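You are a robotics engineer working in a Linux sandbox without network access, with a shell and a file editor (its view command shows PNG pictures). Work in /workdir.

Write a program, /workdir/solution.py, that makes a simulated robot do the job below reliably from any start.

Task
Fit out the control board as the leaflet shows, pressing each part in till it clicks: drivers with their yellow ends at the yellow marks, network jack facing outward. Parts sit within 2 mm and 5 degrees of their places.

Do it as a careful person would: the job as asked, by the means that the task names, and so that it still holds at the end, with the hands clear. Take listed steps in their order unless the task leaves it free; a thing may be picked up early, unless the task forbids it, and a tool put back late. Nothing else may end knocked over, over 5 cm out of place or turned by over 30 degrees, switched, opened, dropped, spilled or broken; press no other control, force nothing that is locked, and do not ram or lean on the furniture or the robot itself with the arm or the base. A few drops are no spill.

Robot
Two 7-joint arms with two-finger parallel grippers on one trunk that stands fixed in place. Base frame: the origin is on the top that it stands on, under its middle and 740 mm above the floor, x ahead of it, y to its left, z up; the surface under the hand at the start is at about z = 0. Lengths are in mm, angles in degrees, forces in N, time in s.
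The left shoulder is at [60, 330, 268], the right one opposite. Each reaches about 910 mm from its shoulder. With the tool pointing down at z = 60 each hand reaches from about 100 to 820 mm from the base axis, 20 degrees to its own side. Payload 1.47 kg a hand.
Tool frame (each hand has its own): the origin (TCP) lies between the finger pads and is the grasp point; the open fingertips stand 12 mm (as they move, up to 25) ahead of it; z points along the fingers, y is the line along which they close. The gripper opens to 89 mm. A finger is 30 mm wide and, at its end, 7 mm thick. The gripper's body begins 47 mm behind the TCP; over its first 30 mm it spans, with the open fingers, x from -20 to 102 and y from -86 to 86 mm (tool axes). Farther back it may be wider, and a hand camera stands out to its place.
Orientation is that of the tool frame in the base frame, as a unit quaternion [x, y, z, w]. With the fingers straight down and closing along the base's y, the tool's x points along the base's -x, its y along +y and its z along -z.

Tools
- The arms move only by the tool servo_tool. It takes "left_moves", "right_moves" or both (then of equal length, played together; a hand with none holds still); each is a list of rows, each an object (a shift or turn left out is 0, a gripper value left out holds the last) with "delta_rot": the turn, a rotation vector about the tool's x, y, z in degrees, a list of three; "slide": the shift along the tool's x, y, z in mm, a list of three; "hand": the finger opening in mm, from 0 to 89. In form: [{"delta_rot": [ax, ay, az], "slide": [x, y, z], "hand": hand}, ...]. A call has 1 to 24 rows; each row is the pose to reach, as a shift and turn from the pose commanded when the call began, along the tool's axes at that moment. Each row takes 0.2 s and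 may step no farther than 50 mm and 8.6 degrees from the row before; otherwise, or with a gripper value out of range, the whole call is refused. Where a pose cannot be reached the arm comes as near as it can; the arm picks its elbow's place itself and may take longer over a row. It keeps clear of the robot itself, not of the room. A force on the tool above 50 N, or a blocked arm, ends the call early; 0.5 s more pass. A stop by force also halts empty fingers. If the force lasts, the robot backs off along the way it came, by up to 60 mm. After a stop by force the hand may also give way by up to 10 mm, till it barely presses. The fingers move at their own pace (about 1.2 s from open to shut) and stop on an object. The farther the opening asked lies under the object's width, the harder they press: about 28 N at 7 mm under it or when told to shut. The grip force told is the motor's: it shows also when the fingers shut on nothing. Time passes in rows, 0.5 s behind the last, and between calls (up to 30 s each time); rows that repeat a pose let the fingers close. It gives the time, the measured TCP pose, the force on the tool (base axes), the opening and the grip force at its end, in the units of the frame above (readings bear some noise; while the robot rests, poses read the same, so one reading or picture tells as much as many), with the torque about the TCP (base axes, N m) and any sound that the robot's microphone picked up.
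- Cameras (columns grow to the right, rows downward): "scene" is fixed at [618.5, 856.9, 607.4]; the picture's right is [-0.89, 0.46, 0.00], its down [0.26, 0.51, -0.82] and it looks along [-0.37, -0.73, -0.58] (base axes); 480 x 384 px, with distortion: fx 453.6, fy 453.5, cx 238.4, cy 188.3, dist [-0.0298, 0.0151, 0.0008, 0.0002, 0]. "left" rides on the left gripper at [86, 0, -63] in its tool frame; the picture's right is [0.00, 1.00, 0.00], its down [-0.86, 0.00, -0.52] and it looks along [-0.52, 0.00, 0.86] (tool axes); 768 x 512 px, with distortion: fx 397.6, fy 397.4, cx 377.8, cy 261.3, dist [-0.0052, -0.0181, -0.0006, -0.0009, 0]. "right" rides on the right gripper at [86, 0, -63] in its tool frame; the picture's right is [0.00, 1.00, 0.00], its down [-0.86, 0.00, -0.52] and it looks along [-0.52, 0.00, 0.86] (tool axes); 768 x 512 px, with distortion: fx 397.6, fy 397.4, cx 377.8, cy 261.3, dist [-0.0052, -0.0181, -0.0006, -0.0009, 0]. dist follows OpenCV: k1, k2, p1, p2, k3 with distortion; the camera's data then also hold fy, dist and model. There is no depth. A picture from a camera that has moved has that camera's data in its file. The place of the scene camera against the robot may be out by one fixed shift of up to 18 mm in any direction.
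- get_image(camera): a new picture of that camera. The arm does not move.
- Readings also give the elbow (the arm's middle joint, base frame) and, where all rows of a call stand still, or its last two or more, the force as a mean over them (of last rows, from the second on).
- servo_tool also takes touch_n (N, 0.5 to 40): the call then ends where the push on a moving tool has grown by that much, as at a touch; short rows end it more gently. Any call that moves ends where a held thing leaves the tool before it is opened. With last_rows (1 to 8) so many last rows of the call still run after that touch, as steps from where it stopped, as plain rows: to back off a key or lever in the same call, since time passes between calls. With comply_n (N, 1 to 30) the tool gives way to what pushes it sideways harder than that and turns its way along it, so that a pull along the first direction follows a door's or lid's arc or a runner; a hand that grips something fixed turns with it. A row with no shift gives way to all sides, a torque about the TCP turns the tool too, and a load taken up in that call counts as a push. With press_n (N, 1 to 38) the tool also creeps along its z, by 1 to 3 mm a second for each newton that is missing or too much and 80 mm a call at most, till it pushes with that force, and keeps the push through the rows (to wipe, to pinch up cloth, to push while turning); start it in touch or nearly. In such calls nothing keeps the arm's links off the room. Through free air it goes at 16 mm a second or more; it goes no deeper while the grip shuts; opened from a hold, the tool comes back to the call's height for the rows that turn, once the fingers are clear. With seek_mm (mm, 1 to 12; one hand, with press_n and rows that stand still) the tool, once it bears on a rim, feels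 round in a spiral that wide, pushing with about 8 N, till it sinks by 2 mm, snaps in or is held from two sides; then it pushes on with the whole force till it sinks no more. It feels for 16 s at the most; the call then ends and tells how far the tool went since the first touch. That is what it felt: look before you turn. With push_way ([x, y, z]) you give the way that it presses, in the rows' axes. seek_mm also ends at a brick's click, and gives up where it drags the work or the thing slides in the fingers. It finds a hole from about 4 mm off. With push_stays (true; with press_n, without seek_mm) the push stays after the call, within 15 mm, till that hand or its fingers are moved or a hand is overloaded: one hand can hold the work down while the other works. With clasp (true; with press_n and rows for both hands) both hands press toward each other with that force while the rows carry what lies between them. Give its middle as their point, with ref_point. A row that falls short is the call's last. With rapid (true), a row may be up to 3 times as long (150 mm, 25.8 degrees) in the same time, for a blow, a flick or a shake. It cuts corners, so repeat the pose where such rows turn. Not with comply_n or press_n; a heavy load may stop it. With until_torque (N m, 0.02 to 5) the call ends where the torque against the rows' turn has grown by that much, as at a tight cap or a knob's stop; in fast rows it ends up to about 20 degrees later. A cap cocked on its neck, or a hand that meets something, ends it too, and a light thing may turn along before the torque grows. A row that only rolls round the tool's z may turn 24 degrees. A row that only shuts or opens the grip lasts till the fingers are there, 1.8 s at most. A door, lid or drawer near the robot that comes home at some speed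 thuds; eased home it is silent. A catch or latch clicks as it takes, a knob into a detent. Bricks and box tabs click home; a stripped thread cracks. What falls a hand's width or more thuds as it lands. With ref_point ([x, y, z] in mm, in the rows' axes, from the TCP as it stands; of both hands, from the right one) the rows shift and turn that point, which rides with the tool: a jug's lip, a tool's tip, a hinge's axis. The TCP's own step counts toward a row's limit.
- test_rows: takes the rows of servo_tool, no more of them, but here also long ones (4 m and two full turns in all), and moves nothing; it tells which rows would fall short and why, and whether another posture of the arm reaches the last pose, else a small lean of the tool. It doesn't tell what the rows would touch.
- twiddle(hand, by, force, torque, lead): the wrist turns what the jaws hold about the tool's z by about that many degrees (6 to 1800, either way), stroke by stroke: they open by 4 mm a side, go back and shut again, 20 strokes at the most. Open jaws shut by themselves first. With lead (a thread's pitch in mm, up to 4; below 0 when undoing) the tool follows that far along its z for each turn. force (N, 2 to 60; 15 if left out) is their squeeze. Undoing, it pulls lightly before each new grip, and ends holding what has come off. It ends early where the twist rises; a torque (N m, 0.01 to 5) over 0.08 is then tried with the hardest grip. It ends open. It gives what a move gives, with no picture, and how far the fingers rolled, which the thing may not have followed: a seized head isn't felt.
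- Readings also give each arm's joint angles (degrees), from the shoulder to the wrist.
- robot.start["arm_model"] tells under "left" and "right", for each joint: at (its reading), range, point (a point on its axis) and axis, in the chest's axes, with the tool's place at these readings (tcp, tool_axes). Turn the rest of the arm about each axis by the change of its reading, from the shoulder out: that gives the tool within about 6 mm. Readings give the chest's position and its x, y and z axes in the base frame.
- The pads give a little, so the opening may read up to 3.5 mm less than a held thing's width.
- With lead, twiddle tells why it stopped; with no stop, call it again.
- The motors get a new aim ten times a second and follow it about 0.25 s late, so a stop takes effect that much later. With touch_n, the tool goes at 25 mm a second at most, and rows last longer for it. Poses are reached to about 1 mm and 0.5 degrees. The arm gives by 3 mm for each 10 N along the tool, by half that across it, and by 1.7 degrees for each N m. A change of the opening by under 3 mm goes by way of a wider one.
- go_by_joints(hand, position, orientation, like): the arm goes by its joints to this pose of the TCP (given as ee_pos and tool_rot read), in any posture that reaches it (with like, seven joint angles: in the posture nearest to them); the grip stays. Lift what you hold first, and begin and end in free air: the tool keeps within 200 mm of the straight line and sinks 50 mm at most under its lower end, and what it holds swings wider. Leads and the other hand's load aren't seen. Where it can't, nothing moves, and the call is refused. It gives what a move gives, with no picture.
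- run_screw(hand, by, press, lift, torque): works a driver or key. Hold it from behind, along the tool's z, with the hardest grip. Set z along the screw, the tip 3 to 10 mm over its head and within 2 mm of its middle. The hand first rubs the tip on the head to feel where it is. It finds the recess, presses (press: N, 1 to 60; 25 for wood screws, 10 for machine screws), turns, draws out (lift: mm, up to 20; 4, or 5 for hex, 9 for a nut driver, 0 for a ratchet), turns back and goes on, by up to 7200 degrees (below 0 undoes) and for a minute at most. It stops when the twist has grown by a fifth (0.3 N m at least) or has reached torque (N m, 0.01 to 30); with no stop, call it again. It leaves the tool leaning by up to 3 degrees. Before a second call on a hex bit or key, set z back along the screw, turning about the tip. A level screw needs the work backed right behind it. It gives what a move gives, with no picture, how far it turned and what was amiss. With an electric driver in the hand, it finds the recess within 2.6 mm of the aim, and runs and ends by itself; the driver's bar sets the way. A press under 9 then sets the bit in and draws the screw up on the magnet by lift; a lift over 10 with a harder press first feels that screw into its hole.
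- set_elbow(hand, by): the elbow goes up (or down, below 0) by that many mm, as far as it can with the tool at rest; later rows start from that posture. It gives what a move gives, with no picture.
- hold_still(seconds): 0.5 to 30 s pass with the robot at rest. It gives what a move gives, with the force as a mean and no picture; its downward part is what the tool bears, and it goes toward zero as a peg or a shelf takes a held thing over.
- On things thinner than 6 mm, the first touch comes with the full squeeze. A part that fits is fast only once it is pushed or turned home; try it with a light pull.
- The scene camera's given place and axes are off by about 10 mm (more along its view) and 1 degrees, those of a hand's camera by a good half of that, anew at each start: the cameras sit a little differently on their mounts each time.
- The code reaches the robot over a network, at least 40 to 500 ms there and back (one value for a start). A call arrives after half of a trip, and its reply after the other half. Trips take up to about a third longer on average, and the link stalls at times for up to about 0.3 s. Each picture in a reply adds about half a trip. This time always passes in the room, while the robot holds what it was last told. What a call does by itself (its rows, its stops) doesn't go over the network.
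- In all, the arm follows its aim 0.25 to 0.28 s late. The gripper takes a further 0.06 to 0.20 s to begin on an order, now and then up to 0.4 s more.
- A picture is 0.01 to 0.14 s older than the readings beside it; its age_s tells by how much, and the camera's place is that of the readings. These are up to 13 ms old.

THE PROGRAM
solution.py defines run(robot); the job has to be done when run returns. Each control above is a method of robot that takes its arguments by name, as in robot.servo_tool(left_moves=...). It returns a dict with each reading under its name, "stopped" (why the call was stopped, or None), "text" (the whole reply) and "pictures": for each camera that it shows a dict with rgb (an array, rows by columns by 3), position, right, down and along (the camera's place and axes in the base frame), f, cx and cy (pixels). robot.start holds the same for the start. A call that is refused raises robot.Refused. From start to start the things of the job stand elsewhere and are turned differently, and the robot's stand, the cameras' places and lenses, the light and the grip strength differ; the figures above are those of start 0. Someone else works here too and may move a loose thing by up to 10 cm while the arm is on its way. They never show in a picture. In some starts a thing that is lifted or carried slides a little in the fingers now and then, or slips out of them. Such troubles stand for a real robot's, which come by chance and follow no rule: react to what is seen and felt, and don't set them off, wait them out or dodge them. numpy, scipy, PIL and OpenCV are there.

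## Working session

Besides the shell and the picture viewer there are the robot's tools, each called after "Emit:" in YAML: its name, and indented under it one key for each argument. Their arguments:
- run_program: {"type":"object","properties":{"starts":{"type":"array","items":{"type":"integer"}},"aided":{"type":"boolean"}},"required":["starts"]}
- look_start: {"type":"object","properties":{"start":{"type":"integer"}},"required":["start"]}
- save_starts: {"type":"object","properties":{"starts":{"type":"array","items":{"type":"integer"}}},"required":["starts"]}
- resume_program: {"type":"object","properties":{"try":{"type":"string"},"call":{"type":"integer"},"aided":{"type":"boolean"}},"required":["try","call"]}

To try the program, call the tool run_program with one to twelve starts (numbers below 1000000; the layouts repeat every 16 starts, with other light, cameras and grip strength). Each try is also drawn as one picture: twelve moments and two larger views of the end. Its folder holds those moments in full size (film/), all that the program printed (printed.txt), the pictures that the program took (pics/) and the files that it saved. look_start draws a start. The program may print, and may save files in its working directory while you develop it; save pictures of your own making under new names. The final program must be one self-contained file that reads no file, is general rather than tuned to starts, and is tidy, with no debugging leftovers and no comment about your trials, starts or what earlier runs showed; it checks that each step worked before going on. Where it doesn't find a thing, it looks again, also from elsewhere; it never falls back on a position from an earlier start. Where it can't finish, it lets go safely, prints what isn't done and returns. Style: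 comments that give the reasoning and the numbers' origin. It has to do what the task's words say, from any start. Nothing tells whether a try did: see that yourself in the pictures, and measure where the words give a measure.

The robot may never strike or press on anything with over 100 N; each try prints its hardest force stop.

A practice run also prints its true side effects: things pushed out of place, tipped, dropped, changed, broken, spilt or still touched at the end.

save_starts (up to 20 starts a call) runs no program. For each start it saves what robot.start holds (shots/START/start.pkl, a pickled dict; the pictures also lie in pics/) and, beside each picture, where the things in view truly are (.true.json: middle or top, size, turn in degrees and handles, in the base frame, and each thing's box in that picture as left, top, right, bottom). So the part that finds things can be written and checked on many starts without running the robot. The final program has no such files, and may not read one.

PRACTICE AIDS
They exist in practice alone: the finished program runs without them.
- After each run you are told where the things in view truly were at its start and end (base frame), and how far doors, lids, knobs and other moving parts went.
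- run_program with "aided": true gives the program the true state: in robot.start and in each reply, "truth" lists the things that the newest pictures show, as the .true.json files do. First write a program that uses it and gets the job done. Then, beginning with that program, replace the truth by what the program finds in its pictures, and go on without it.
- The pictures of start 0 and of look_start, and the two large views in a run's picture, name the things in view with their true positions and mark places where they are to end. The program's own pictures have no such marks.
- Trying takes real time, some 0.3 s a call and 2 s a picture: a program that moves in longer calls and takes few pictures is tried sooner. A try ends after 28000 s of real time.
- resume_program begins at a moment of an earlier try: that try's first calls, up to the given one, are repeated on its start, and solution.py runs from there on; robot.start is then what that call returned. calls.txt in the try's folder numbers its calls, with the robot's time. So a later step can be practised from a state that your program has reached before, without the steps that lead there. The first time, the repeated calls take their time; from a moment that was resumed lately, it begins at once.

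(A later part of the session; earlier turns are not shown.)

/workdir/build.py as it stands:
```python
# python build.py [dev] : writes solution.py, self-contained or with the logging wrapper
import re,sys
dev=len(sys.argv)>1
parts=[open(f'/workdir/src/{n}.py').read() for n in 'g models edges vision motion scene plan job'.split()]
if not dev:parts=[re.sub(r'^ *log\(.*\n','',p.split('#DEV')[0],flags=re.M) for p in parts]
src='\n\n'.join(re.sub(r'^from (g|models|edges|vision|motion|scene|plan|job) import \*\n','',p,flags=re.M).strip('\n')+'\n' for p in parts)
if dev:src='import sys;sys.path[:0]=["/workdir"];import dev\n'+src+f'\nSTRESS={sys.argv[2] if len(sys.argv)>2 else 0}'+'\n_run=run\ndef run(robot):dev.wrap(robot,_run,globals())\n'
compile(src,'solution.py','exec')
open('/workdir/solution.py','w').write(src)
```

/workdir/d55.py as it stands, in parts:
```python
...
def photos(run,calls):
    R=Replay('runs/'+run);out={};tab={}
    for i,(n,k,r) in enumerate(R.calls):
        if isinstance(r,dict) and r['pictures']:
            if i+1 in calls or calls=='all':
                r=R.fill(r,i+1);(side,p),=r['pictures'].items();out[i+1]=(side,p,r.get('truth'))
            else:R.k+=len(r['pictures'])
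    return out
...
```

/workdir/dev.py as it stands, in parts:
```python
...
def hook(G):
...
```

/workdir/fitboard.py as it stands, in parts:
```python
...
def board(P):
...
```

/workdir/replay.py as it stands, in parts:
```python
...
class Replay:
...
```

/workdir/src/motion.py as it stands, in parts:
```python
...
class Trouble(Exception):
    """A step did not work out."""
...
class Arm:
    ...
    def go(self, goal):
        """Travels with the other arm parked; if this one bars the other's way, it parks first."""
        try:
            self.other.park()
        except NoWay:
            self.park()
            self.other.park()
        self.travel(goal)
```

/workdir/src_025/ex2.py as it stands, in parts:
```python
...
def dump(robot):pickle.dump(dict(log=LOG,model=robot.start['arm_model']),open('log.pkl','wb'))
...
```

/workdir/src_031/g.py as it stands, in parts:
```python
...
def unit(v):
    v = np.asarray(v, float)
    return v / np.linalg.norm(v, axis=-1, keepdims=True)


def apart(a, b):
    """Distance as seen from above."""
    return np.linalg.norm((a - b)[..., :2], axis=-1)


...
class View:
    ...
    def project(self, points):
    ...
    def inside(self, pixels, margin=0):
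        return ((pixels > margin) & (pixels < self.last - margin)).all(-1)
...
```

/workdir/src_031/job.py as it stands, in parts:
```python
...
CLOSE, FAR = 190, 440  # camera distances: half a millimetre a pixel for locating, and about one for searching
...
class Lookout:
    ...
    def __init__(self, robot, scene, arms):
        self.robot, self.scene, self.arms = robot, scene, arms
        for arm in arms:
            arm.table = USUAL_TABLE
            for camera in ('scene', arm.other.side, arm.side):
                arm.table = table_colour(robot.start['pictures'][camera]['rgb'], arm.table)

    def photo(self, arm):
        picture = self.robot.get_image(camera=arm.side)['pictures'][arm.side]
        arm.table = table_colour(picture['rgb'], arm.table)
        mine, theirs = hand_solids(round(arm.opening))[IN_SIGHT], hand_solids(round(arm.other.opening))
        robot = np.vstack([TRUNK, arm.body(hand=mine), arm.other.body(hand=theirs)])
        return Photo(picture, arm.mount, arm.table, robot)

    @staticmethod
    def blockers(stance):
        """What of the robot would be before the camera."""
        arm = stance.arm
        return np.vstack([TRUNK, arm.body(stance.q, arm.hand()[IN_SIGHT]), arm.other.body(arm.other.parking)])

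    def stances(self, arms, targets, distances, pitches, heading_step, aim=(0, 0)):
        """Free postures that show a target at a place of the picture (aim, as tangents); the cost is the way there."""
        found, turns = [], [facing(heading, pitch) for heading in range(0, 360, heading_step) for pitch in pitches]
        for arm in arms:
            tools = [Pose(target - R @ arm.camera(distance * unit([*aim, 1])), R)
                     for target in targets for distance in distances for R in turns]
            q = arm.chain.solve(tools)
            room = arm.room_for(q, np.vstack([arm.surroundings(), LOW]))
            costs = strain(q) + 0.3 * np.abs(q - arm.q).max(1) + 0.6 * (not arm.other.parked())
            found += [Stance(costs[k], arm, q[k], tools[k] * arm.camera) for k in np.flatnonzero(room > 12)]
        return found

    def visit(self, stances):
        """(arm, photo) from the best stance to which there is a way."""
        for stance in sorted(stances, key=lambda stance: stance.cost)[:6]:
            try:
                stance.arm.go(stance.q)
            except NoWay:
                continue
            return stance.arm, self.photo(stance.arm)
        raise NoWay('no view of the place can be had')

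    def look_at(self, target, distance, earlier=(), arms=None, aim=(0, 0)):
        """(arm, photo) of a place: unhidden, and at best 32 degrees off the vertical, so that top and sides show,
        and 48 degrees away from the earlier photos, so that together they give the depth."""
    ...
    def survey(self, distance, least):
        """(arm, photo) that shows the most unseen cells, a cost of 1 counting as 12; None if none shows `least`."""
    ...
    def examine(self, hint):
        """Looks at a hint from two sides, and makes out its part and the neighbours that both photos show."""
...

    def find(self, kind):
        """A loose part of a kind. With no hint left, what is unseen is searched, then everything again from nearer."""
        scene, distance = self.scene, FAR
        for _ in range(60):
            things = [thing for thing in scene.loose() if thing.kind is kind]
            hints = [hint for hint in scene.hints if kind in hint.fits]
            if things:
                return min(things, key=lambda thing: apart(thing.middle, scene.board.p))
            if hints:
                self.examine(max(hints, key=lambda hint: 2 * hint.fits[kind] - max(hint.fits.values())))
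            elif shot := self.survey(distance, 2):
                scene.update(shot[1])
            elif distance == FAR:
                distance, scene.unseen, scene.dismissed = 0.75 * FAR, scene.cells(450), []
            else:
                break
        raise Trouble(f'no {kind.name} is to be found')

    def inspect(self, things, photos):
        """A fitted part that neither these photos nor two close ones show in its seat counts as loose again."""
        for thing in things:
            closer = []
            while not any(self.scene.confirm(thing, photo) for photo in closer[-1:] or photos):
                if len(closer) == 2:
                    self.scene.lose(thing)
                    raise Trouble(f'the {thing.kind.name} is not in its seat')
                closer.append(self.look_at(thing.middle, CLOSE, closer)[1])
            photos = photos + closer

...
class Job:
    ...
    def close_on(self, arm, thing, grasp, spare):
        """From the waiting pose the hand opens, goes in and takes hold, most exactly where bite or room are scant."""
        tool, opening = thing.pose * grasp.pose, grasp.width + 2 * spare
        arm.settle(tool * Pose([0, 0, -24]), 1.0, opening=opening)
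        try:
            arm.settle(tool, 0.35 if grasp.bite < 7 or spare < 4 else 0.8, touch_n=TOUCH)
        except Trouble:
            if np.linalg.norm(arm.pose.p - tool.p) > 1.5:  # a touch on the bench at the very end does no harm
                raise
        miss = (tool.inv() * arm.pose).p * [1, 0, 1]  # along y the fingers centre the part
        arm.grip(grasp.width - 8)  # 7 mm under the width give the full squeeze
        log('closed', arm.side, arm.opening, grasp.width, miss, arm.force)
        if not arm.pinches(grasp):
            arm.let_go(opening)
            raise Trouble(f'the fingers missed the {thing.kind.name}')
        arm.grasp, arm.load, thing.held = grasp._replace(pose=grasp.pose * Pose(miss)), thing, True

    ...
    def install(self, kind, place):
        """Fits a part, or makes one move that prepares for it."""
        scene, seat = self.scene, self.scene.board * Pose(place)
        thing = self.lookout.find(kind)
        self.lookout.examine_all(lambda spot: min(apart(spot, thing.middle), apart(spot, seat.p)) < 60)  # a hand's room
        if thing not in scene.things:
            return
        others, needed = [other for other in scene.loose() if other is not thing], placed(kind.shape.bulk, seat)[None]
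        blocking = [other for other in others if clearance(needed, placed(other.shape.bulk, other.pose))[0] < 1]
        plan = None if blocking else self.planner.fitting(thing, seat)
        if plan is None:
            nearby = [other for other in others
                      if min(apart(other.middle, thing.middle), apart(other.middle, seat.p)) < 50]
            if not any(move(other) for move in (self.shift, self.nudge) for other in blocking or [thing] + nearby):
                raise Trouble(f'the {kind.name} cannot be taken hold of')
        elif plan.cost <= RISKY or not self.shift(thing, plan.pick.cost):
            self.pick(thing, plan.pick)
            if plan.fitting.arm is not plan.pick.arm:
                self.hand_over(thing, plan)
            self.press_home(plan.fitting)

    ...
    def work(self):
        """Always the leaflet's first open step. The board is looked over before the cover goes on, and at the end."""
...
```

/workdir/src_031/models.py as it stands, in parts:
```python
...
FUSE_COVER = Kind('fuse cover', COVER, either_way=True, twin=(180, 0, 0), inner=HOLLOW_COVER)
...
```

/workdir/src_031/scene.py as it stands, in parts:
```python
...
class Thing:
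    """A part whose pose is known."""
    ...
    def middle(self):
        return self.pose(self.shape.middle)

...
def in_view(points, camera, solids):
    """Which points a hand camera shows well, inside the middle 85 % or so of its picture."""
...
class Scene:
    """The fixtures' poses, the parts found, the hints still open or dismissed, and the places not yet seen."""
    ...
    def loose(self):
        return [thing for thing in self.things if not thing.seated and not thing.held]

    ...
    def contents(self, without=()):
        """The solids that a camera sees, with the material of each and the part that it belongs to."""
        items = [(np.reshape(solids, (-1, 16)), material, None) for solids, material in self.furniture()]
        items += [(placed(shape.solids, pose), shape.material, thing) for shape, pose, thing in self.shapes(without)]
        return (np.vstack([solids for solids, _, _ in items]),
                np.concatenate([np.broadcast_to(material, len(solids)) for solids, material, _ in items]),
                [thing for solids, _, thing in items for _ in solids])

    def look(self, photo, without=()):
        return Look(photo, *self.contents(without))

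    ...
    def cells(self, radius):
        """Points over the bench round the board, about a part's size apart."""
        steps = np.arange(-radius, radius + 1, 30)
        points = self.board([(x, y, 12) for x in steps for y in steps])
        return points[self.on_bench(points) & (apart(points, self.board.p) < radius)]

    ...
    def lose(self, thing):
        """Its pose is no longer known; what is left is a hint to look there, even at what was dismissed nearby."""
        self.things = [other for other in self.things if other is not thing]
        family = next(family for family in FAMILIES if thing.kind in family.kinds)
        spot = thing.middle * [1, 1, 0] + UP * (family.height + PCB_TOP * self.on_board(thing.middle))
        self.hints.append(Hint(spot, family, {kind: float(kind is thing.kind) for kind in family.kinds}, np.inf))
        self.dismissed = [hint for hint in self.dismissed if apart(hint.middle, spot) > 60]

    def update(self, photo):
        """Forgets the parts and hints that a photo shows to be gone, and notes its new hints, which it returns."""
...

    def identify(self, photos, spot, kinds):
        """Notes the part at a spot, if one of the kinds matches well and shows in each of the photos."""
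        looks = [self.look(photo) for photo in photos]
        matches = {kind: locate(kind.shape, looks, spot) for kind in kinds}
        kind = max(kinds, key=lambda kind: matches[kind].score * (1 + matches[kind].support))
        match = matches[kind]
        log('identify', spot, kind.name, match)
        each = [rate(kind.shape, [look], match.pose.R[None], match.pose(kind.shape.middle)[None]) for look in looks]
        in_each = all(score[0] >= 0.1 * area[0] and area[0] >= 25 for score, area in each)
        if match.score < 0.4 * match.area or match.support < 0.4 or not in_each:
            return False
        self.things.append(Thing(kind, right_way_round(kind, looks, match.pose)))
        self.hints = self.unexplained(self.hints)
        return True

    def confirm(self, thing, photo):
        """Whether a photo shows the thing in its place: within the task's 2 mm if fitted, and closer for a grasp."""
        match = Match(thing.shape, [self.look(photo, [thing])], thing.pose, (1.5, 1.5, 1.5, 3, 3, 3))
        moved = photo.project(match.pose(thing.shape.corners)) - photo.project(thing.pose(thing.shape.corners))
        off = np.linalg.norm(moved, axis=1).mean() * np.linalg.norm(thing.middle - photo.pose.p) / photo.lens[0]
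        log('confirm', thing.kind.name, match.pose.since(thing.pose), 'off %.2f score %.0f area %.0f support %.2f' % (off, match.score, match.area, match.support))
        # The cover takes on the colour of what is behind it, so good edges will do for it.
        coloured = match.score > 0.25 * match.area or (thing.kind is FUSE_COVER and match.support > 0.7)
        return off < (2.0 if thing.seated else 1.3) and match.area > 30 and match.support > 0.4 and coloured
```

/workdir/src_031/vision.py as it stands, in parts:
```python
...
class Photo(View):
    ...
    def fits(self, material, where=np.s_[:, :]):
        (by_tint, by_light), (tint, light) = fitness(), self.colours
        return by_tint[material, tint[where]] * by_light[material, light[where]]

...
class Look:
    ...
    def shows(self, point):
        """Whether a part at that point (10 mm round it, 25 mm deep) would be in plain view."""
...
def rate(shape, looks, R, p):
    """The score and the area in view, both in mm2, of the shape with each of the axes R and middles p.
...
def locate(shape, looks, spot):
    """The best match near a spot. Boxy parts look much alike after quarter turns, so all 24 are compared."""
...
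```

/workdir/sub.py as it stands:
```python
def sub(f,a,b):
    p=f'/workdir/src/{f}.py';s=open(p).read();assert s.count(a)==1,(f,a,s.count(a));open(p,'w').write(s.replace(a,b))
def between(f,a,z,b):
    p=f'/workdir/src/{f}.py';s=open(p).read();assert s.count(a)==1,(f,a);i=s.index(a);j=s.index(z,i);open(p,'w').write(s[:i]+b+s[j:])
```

View /workdir/v/a.png

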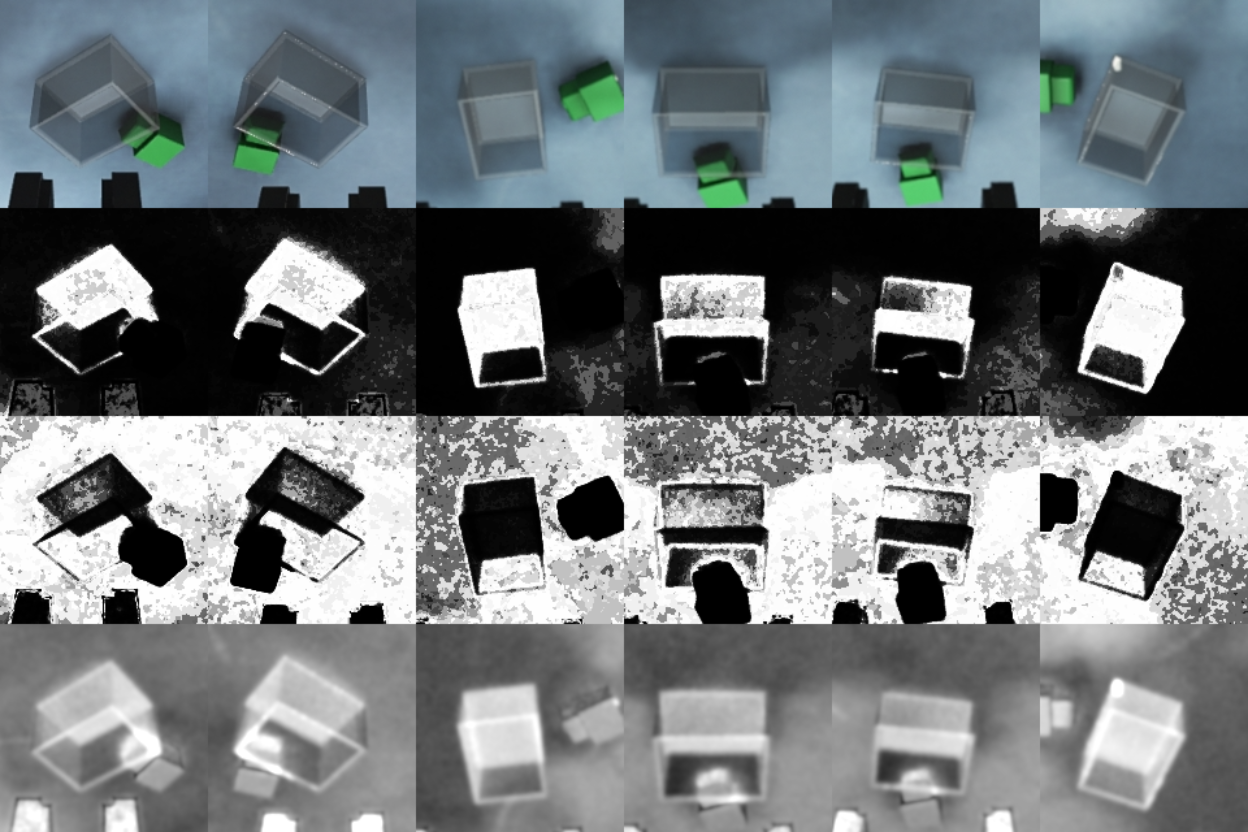

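```bash
cd /workdir && cat > d56.py <<'E'
import sys;sys.path[:0]=['/workdir/src','/workdir']
from replay import *
sys.path.insert(0,'/workdir/src_031')
import job,scene
from job import *
G=vars(job);G['STRESS']=.6
R=Replay('runs/031_start55',int(sys.argv[1]))
class L:
    truth=None
    def log(s,*a):pass
job.log.sink=L().log;hook(G)
old=Scene.spot_hints;out=[]
def sh(self,look):
    f=old(self,look);ph=look.photo;c=np.array([112,160,13.])
    if R.n>335 and ph.inside(ph.project(c)[None],20).all():
        solids,mat,own=self.contents()
        out.append(dict(n=R.n,photos=[dict(rgb=ph.rgb,lens=ph.lens,pose=ph.pose,table=ph.table,robot=ph.robot,last=ph.last)],solids=solids,mat=mat))
        print(R.n,'dist %.0f steep %.2f'%(np.linalg.norm(ph.pose.p-c),unit(ph.pose.p-c)[2]),'shows',look.shows(c),'in_view',in_view(c[None],ph.pose,np.vstack([solids,ph.robot]))[0],[h.middle.round() for h in f if apart(h.middle,c)<25],len(self.dismissed),flush=True)
    return f
Scene.spot_hints=sh
J=Job(R)
try:J.work()
except End as e:print(e)
pickle.dump(out,open('v/h55.pkl','wb'))
E
timeout 570 python d56.py 500
```

```text
337 dist 217 steep 0.79 shows True in_view True [array([114., 151.,  15.])] 0
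339 dist 187 steep 0.72 shows True in_view True [array([108., 151.,  14.])] 0
341 dist 182 steep 0.73 shows True in_view True [array([121., 154.,  15.])] 0
343 dist 596 steep 0.72 shows False in_view False [] 1
345 dist 418 steep 0.92 shows True in_view True [] 1
353 dist 496 steep 0.89 shows True in_view True [array([110., 158.,  15.])] 1
355 dist 545 steep 0.72 shows True in_view True [] 1
359 dist 532 steep 0.83 shows True in_view True [array([119., 161.,  15.])] 1
362 dist 506 steep 0.76 shows True in_view True [array([119., 164.,  15.])] 1
366 dist 186 steep 0.92 shows True in_view True [array([113., 159.,  15.])] 0
370 dist 195 steep 0.85 shows True in_view True [array([107., 157.,  15.])] 0
373 dist 173 steep 0.77 shows True in_view True [array([112., 152.,  12.])] 0
375 dist 199 steep 0.83 shows True in_view True [array([110., 154.,  14.])] 0
377 dist 194 steep 0.85 shows True in_view True [array([117., 161.,  15.])] 0
380 dist 684 steep 0.56 shows False in_view False [] 1
382 dist 418 steep 0.92 shows True in_view True [] 1
384 dist 588 steep 0.65 shows True in_view True [array([125., 162.,  15.])] 1
391 dist 450 steep 0.85 shows True in_view True [array([110., 153.,  15.])] 1
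393 dist 406 steep 0.94 shows True in_view True [array([108., 158.,  15.])] 1
396 dist 538 steep 0.79 shows False in_view False [] 1
398 dist 538 steep 0.80 shows False in_view False [] 1
400 dist 538 steep 0.80 shows False in_view False [] 1
402 dist 538 steep 0.80 shows False in_view False [] 1
404 dist 538 steep 0.80 shows False in_view False [] 1
406 dist 538 steep 0.80 shows False in_view False [] 1
408 dist 538 steep 0.80 shows False in_view False [] 1
410 dist 538 steep 0.80 shows False in_view False [] 1
412 dist 538 steep 0.80 shows False in_view False [] 1
414 dist 538 steep 0.80 shows False in_view False [] 1
416 dist 538 steep 0.80 shows False in_view False [] 1
418 dist 538 steep 0.80 shows False in_view False [] 1
420 dist 538 steep 0.80 shows False in_view False [] 1
422 dist 538 steep 0.80 shows False in_view False [] 1
424 dist 538 steep 0.80 shows False in_view False [] 1
426 dist 538 steep 0.80 shows False in_view False [] 1
428 dist 538 steep 0.80 shows False in_view False [] 1
430 dist 538 steep 0.80 shows False in_view False [] 1
432 dist 538 steep 0.80 shows False in_view False [] 1
434 dist 538 steep 0.80 shows False in_view False [] 1
436 dist 538 steep 0.80 shows False in_view False [] 1
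438 dist 538 steep 0.80 shows False in_view False [] 1
440 dist 538 steep 0.80 shows False in_view False [] 1
442 dist 538 steep 0.80 shows False in_view False [] 1
444 dist 538 steep 0.80 shows False in_view False [] 1
446 dist 538 steep 0.80 shows False in_view False [] 1
448 dist 538 steep 0.80 shows False in_view False [] 1
450 dist 538 steep 0.80 shows False in_view False [] 1
452 dist 538 steep 0.80 shows False in_view False [] 1
454 dist 538 steep 0.80 shows False in_view False [] 1
456 dist 538 steep 0.80 shows False in_view False [] 1
458 dist 538 steep 0.80 shows False in_view False [] 1
460 dist 538 steep 0.80 shows False in_view False [] 1
462 dist 538 steep 0.80 shows False in_view False [] 1
464 dist 538 steep 0.80 shows False in_view False [] 1
466 dist 538 steep 0.80 shows False in_view False [] 1
468 dist 538 steep 0.80 shows False in_view False [] 1
470 dist 538 steep 0.80 shows False in_view False [] 1
472 dist 538 steep 0.80 shows False in_view False [] 1
474 dist 538 steep 0.80 shows False in_view False [] 1
476 dist 538 steep 0.80 shows False in_view False [] 1
478 dist 538 steep 0.80 shows False in_view False [] 1
480 dist 538 steep 0.80 shows False in_view False [] 1
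482 dist 538 steep 0.80 shows False in_view False [] 1
484 dist 538 steep 0.80 shows False in_view False [] 1
486 dist 538 steep 0.80 shows False in_view False [] 1
488 dist 538 steep 0.80 shows False in_view False [] 1
490 dist 538 steep 0.80 shows False in_view False [] 1
492 dist 538 steep 0.80 shows False in_view False [] 1
494 dist 538 steep 0.80 shows False in_view False [] 1
496 dist 538 steep 0.80 shows False in_view False [] 1
498 dist 538 steep 0.80 shows False in_view False [] 1
500 dist 538 steep 0.80 shows False in_view False [] 1
end
```

```bash
cd /workdir && sed -n 1,30p src/g.py && python - <<'E'
from sub import *
between('job','''    def find(self, kind):''','''    def inspect(self, things, photos):''','''    def sweep(self, distance):
        """Looks at more of what is unseen; False if no more of it can be seen from that far."""
        before = len(self.scene.unseen)
        if shot := self.survey(distance, 2):
            self.scene.update(shot[1])
        return len(self.scene.unseen) < before

    def find(self, kind):
        """A loose part of a kind. With no hint left, what is unseen is searched, then everything again from nearer."""
        scene, distance = self.scene, FAR
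        for _ in range(80):
            things = [thing for thing in scene.loose() if thing.kind is kind]
            hints = [hint for hint in scene.hints if kind in hint.fits]
            if things:
                return min(things, key=lambda thing: apart(thing.middle, scene.board.p))
            if hints:
                self.examine(max(hints, key=lambda hint: 2 * hint.fits[kind] - max(hint.fits.values())))
            elif not self.sweep(distance):
                if distance != FAR:
                    break
                distance, scene.unseen, scene.dismissed = next(self.nearer), scene.cells(450), []
        raise Trouble(f'no {kind.name} is to be found')

''')
sub('job','''        self.robot, self.scene, self.arms = robot, scene, arms
        for arm in arms:
''','''        self.robot, self.scene, self.arms = robot, scene, arms
        self.nearer = cycle((330, 270, 390))  # each new search has other viewpoints
        for arm in arms:
''')
sub('job','''        except NoWay:
            self.planner.failures.append((arm, hold.place * hold.grasp.pose))
''','''        except Trouble:
            self.planner.failures.append((arm, hold.place * hold.grasp.pose))
''')
sub('job','''                raise Trouble(f'the {kind.name} cannot be taken hold of')
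''','''                for other in blocking or [thing]:  # it may not lie as it seemed to
                    scene.lose(other)
                raise Trouble(f'the {kind.name} cannot be taken hold of')
''')
between('scene','''    def identify(self, photos, spot, kinds):''','''        self.things.append(Thing(kind, right_way_round''','''    @staticmethod
    def shows(kind, match, share):
        """Whether 0.4 of a part's edges are found, and its colour scores the given share of its area.

        The cover takes on the colour of what is behind it, so with more of its edges it needs none of its own.
        """
        if kind is FUSE_COVER and match.support > 0.6 and match.score > 0:
            return True
        return match.support > 0.4 and match.score > share * match.area

    def identify(self, photos, spot, kinds):
        """Notes the part at a spot, if one of the kinds matches well and shows in each of the photos."""
        looks = [self.look(photo) for photo in photos]
        matches = {kind: locate(kind.shape, looks, spot) for kind in kinds}
        kind = max(kinds, key=lambda kind: matches[kind].score * (1 + matches[kind].support))
        match = matches[kind]
        log('identify', spot, kind.name, match)
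        each = [rate(kind.shape, [look], match.pose.R[None], match.pose(kind.shape.middle)[None]) for look in looks]
        in_each = all(score[0] >= (0 if kind is FUSE_COVER else 0.1) * area[0] and area[0] >= 25 for score, area in each)
        # Even a fuse in the rack shows 260 mm2. A match with much less is a piece of a neighbour.
        if match.area < 170 or not in_each or not self.shows(kind, match, 0.4):
            return False
''')
sub('scene','''        # The cover takes on the colour of what is behind it, so good edges will do for it.
        coloured = match.score > 0.25 * match.area or (thing.kind is FUSE_COVER and match.support > 0.7)
        return off < (2.0 if thing.seated else 1.3) and match.area > 30 and match.support > 0.4 and coloured''','''        return off < (2.0 if thing.seated else 1.3) and match.area > 30 and self.shows(thing.kind, match, 0.25)''')
E
grep -h "confirm fuse cover" runs/02[5-7]*/log.txt runs/031*/log.txt | sed -E 's/.*off/off/' | awk '{printf "%s/%s/%s  ", $2, int(100*$4/$6), $8} END {print ""}'
```

```text
"""Fits out the control board as its leaflet shows.

The hand cameras find the board and are calibrated on it. Loose parts show up as patches of colour, and each is
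located by fitting a box model to two close photos. A planner chooses a hand and a grasp with room for the fingers
both where the part lies and in its seat; a part that lies badly is passed from hand to hand or moved to a better
place first. Each part is pressed in till it clicks and is then looked at. After any trouble the hands are freed,
the part is sought again and the step is repeated.

Lengths are in mm, forces in N and angles in degrees; only joint angles (q) are in radians.
"""
from collections import Counter, namedtuple
from contextlib import contextmanager, suppress
from functools import cache, cached_property
from itertools import islice, product, takewhile

import cv2
import numpy as np
from scipy.sparse.csgraph import dijkstra
from scipy.spatial import ConvexHull
from scipy.spatial.transform import Rotation


# ---------------------------------------------------------------------------------------------------------------------
# Geometry
# ---------------------------------------------------------------------------------------------------------------------

UP = np.array([0.0, 0.0, 1.0])
NOTHING = np.zeros((0, 16))


0.54/81/0.67  0.30/-13/0.91  0.36/-8/0.90  0.30/74/0.80  0.77/-2/0.90  0.46/-15/0.87  0.42/77/0.90  0.28/31/0.91  0.43/18/0.69  0.38/16/0.62  0.42/15/0.83  0.47/77/0.78  0.64/34/0.93  0.76/20/0.86  0.54/72/0.88  0.19/-2/0.89  0.25/-4/0.80  0.52/76/0.83  0.24/13/0.93  0.39/5/0.89  0.76/91/0.68  0.15/-8/1.00  0.41/1/0.89  0.40/62/0.80  0.34/-12/0.91  0.45/-15/0.89  0.75/81/0.75  1.01/4/0.91  0.77/-3/0.93  0.35/53/0.82  0.54/32/0.91  0.73/26/0.79  0.31/81/0.85  0.19/0/0.85  0.45/-3/0.84  0.32/88/0.82  0.31/37/0.97  0.29/20/1.00  0.67/59/0.90  0.30/30/0.98  0.14/21/0.86  0.84/87/0.82  0.20/-15/0.97  0.60/-18/0.91  0.31/93/0.95  0.56/-9/0.91  0.42/-20/0.91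  0.43/90/0.95  0.37/29/0.97  0.18/11/0.80  0.31/87/0.98  0.60/-11/0.95  0.55/-9/0.98  0.94/30/0.94  0.70/15/0.88  0.08/4/0.75  0.28/72/0.97  0.10/6/0.83  0.66/5/0.74  0.48/67/0.83  0.19/-8/0.91  0.25/-1/0.78  0.26/100/0.88  0.36/21/0.93  0.32/15/0.86  0.70/82/0.82  0.21/4/0.97  0.48/6/1.00  0.30/69/0.95  0.51/22/1.00  0.43/15/0.89  0.51/64/0.80  0.40/64/0.85  0.46/49/0.90  0.41/9/0.69  0.66/15/0.91  0.40/70/0.85  0.73/-10/0.90  0.44/-25/0.75  0.43/72/0.72  0.38/3/0.90  0.38/0/0.85  0.64/97/0.80  0.43/-1/0.96  0.59/13/0.90  0.90/86/0.93  0.59/45/0.90  0.48/24/0.72  0.30/79/0.93  0.50/92/0.82  0.54/12/0.98  0.47/48/0.90  0.52/85/0.81  0.62/4/0.93  0.56/8/0.80  0.52/98/0.87  0.35/93/0.78  0.31/10/0.83  0.18/23/0.85  0.46/85/0.85  0.48/89/0.88  0.50/26/0.98  0.48/19/0.88  0.79/60/0.85  0.17/30/0.88  0.60/65/0.75  1.18/1/0.69  0.33/92/0.95  0.35/0/0.93  0.81/2/0.86  
```

```bash
cd /workdir && python - <<'E'
from sub import *
sub('g',"from itertools import islice, product, takewhile","from itertools import cycle, islice, product, takewhile")
sub('scene','''        if kind is FUSE_COVER and match.support > 0.6 and match.score > 0:
            return True
        return match.support > 0.4 and match.score > share * match.area
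''','''        return match.support > (0.4 if match.score > share * match.area else 0.6 if kind is FUSE_COVER else 1)
''')
sub('scene','''        in_each = all(score[0] >= (0 if kind is FUSE_COVER else 0.1) * area[0] and area[0] >= 25 for score, area in each)
''','''        in_each = all((score[0] > 0.1 * area[0] or kind is FUSE_COVER) and area[0] > 25 for score, area in each)
''')
E
sed -n 1,80p src/edges.py; awk 'length>120{print FILENAME": "FNR}' src/*.py
```

```text
from models import *

# ---------------------------------------------------------------------------------------------------------------------
# Fitting a shape's edges to photos: this gives the last tenths of a millimetre.
# ---------------------------------------------------------------------------------------------------------------------


def visible_edges(view, shape, pose, others):
    """The pieces of edge that should show: not hidden, and with something different on their two sides."""
    middles, halves = shape.edges
    points = pose(middles)
    pixels = view.project(points)
    along = view.project(pose(middles + halves)) - pixels
    length = np.linalg.norm(along, axis=1)
    which = np.flatnonzero(view.inside(pixels, 6) & (length > 0.7))
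    if not len(which):
        return which
    # One ray at the edge and one just under a pixel to either side; depths count from the edge.
    solids = np.vstack([placed(shape.solids, pose), others])
    material = np.r_[shape.material, np.full(len(others) + 1, -1)]
    sight, aside = points[which] - view.pose.p, 0.8 * along[which, ::-1] * [1, -1] / length[which, None]
    rays = np.vstack([unit(sight), view.rays(pixels[which] + aside), view.rays(pixels[which] - aside)])
    depth, solid, face = (a.reshape(3, -1) for a in cast(solids, view.pose.p, rays))
    depth = np.minimum(depth - np.linalg.norm(sight, axis=1), 100)
    differ = (material[solid[1]] != material[solid[2]]) | (face[1] != face[2]) | (np.abs(depth[1] - depth[2]) > 2.5)
    return which[differ & (depth[0] > -0.3) & (depth.min(0) > -6)]


def nearest_edges(view, points, ends, reach):
    """Looks across each piece of edge, up to `reach` pixels, for a step in colour.

    Returns how many pixels the piece moves across itself for a mm along each axis, and the step's offset and height.
    """
    pixels = view.project(points)
    along = view.project(ends) - pixels
    across = unit(along[:, ::-1] * [1, -1])
    # Five lines across each piece are averaged against the grain of the picture.
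    steps = np.arange(-reach - 1, reach + 1.01, 0.5)
    grid = (pixels[:, None, None] + steps[:, None, None] * across[:, None, None]
            + np.linspace(-0.7, 0.7, 5)[:, None] * along[:, None, None])
    profile = cv2.remap(view.tones, grid.reshape(len(points), -1, 2).astype(np.float32), None, cv2.INTER_CUBIC,
                        borderMode=cv2.BORDER_REPLICATE).reshape(len(points), len(steps), 5, 3).mean(2)
    slope = np.linalg.norm(profile[:, 2:] - profile[:, :-2], axis=2)
    # Of the peaks above the grain (2.5 levels) a near and strong one wins; a parabola places it between the samples.
    before, peak, after = slope[:, :-2], slope[:, 1:-1], slope[:, 2:]
    offset = steps[2:-2] + 0.25 * (before - after) / np.minimum(before - 2 * peak + after, -1e-6)
    merit = np.sqrt(peak) * np.exp(-0.5 * (steps[2:-2] / (0.6 * reach)) ** 2)
    merit = merit * ((peak >= before) & (peak >= after) & (peak > 2.5))
    best = np.arange(len(points)), merit.argmax(1)
    found = merit[best] > 0
    shift = np.stack([((view.project(points + 0.01 * e) - pixels) * across).sum(1) / 0.01 for e in np.eye(3)], 1)
    return shift, np.where(found, offset[best], 0), np.where(found, peak[best], 0)


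def fit_edges(shape, pose, looks, slack, reaches):
    """Robust least squares with an ever shorter reach.

    `slack` is how far the pose may be off: six spreads, or their information matrix. Returns the pose, the share of
    the edges that lie within 0.7 pixels of a step, and the fit's information matrix.
    """
    prior = np.diag(1 / np.square(slack)) if np.ndim(slack) == 1 else slack
    first, (middles, halves) = pose, shape.edges
    for reach in reaches:
        rows = []
        for look in looks:
            seen = visible_edges(look.photo, shape, pose, look.solids)
            if len(seen):
                points = pose(middles[seen])
                shift, offset, strength = nearest_edges(look.photo, points, pose(middles[seen] + halves[seen]), reach)
                rows.append(np.c_[shift, np.radians(np.cross(points - pose.p, shift)), offset, strength])
        if not rows:
            return first, 0.0, np.zeros((6, 6))
        rows = np.vstack(rows)
        J, offset, strength, step = rows[:, :6], rows[:, 6], rows[:, 7], np.zeros(6)
        for scale in np.geomspace(reach, reach / 4, 6):  # faint steps and those far off the fit count less and less
            weight = np.minimum(strength / 20, 1) / (1 + ((offset - J @ step) / scale) ** 2) ** 2 / (scale + 0.3) ** 2
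            information = J.T @ (J * weight[:, None])
            step = np.linalg.solve(information + prior, J.T @ (weight * offset) - prior @ pose.since(first))
        pose = pose.moved(step)
    return pose, np.mean((np.abs(offset - J @ step) < 0.7) & (strength > 4)), information
src/g.py: 217
src/job.py: 121
src/plan.py: 372
src/scene.py: 320
```

```bash
cd /workdir && python build.py dev 0.6 && rm -rf src_032 && cp -r src src_032
```

```text
(no output)
```

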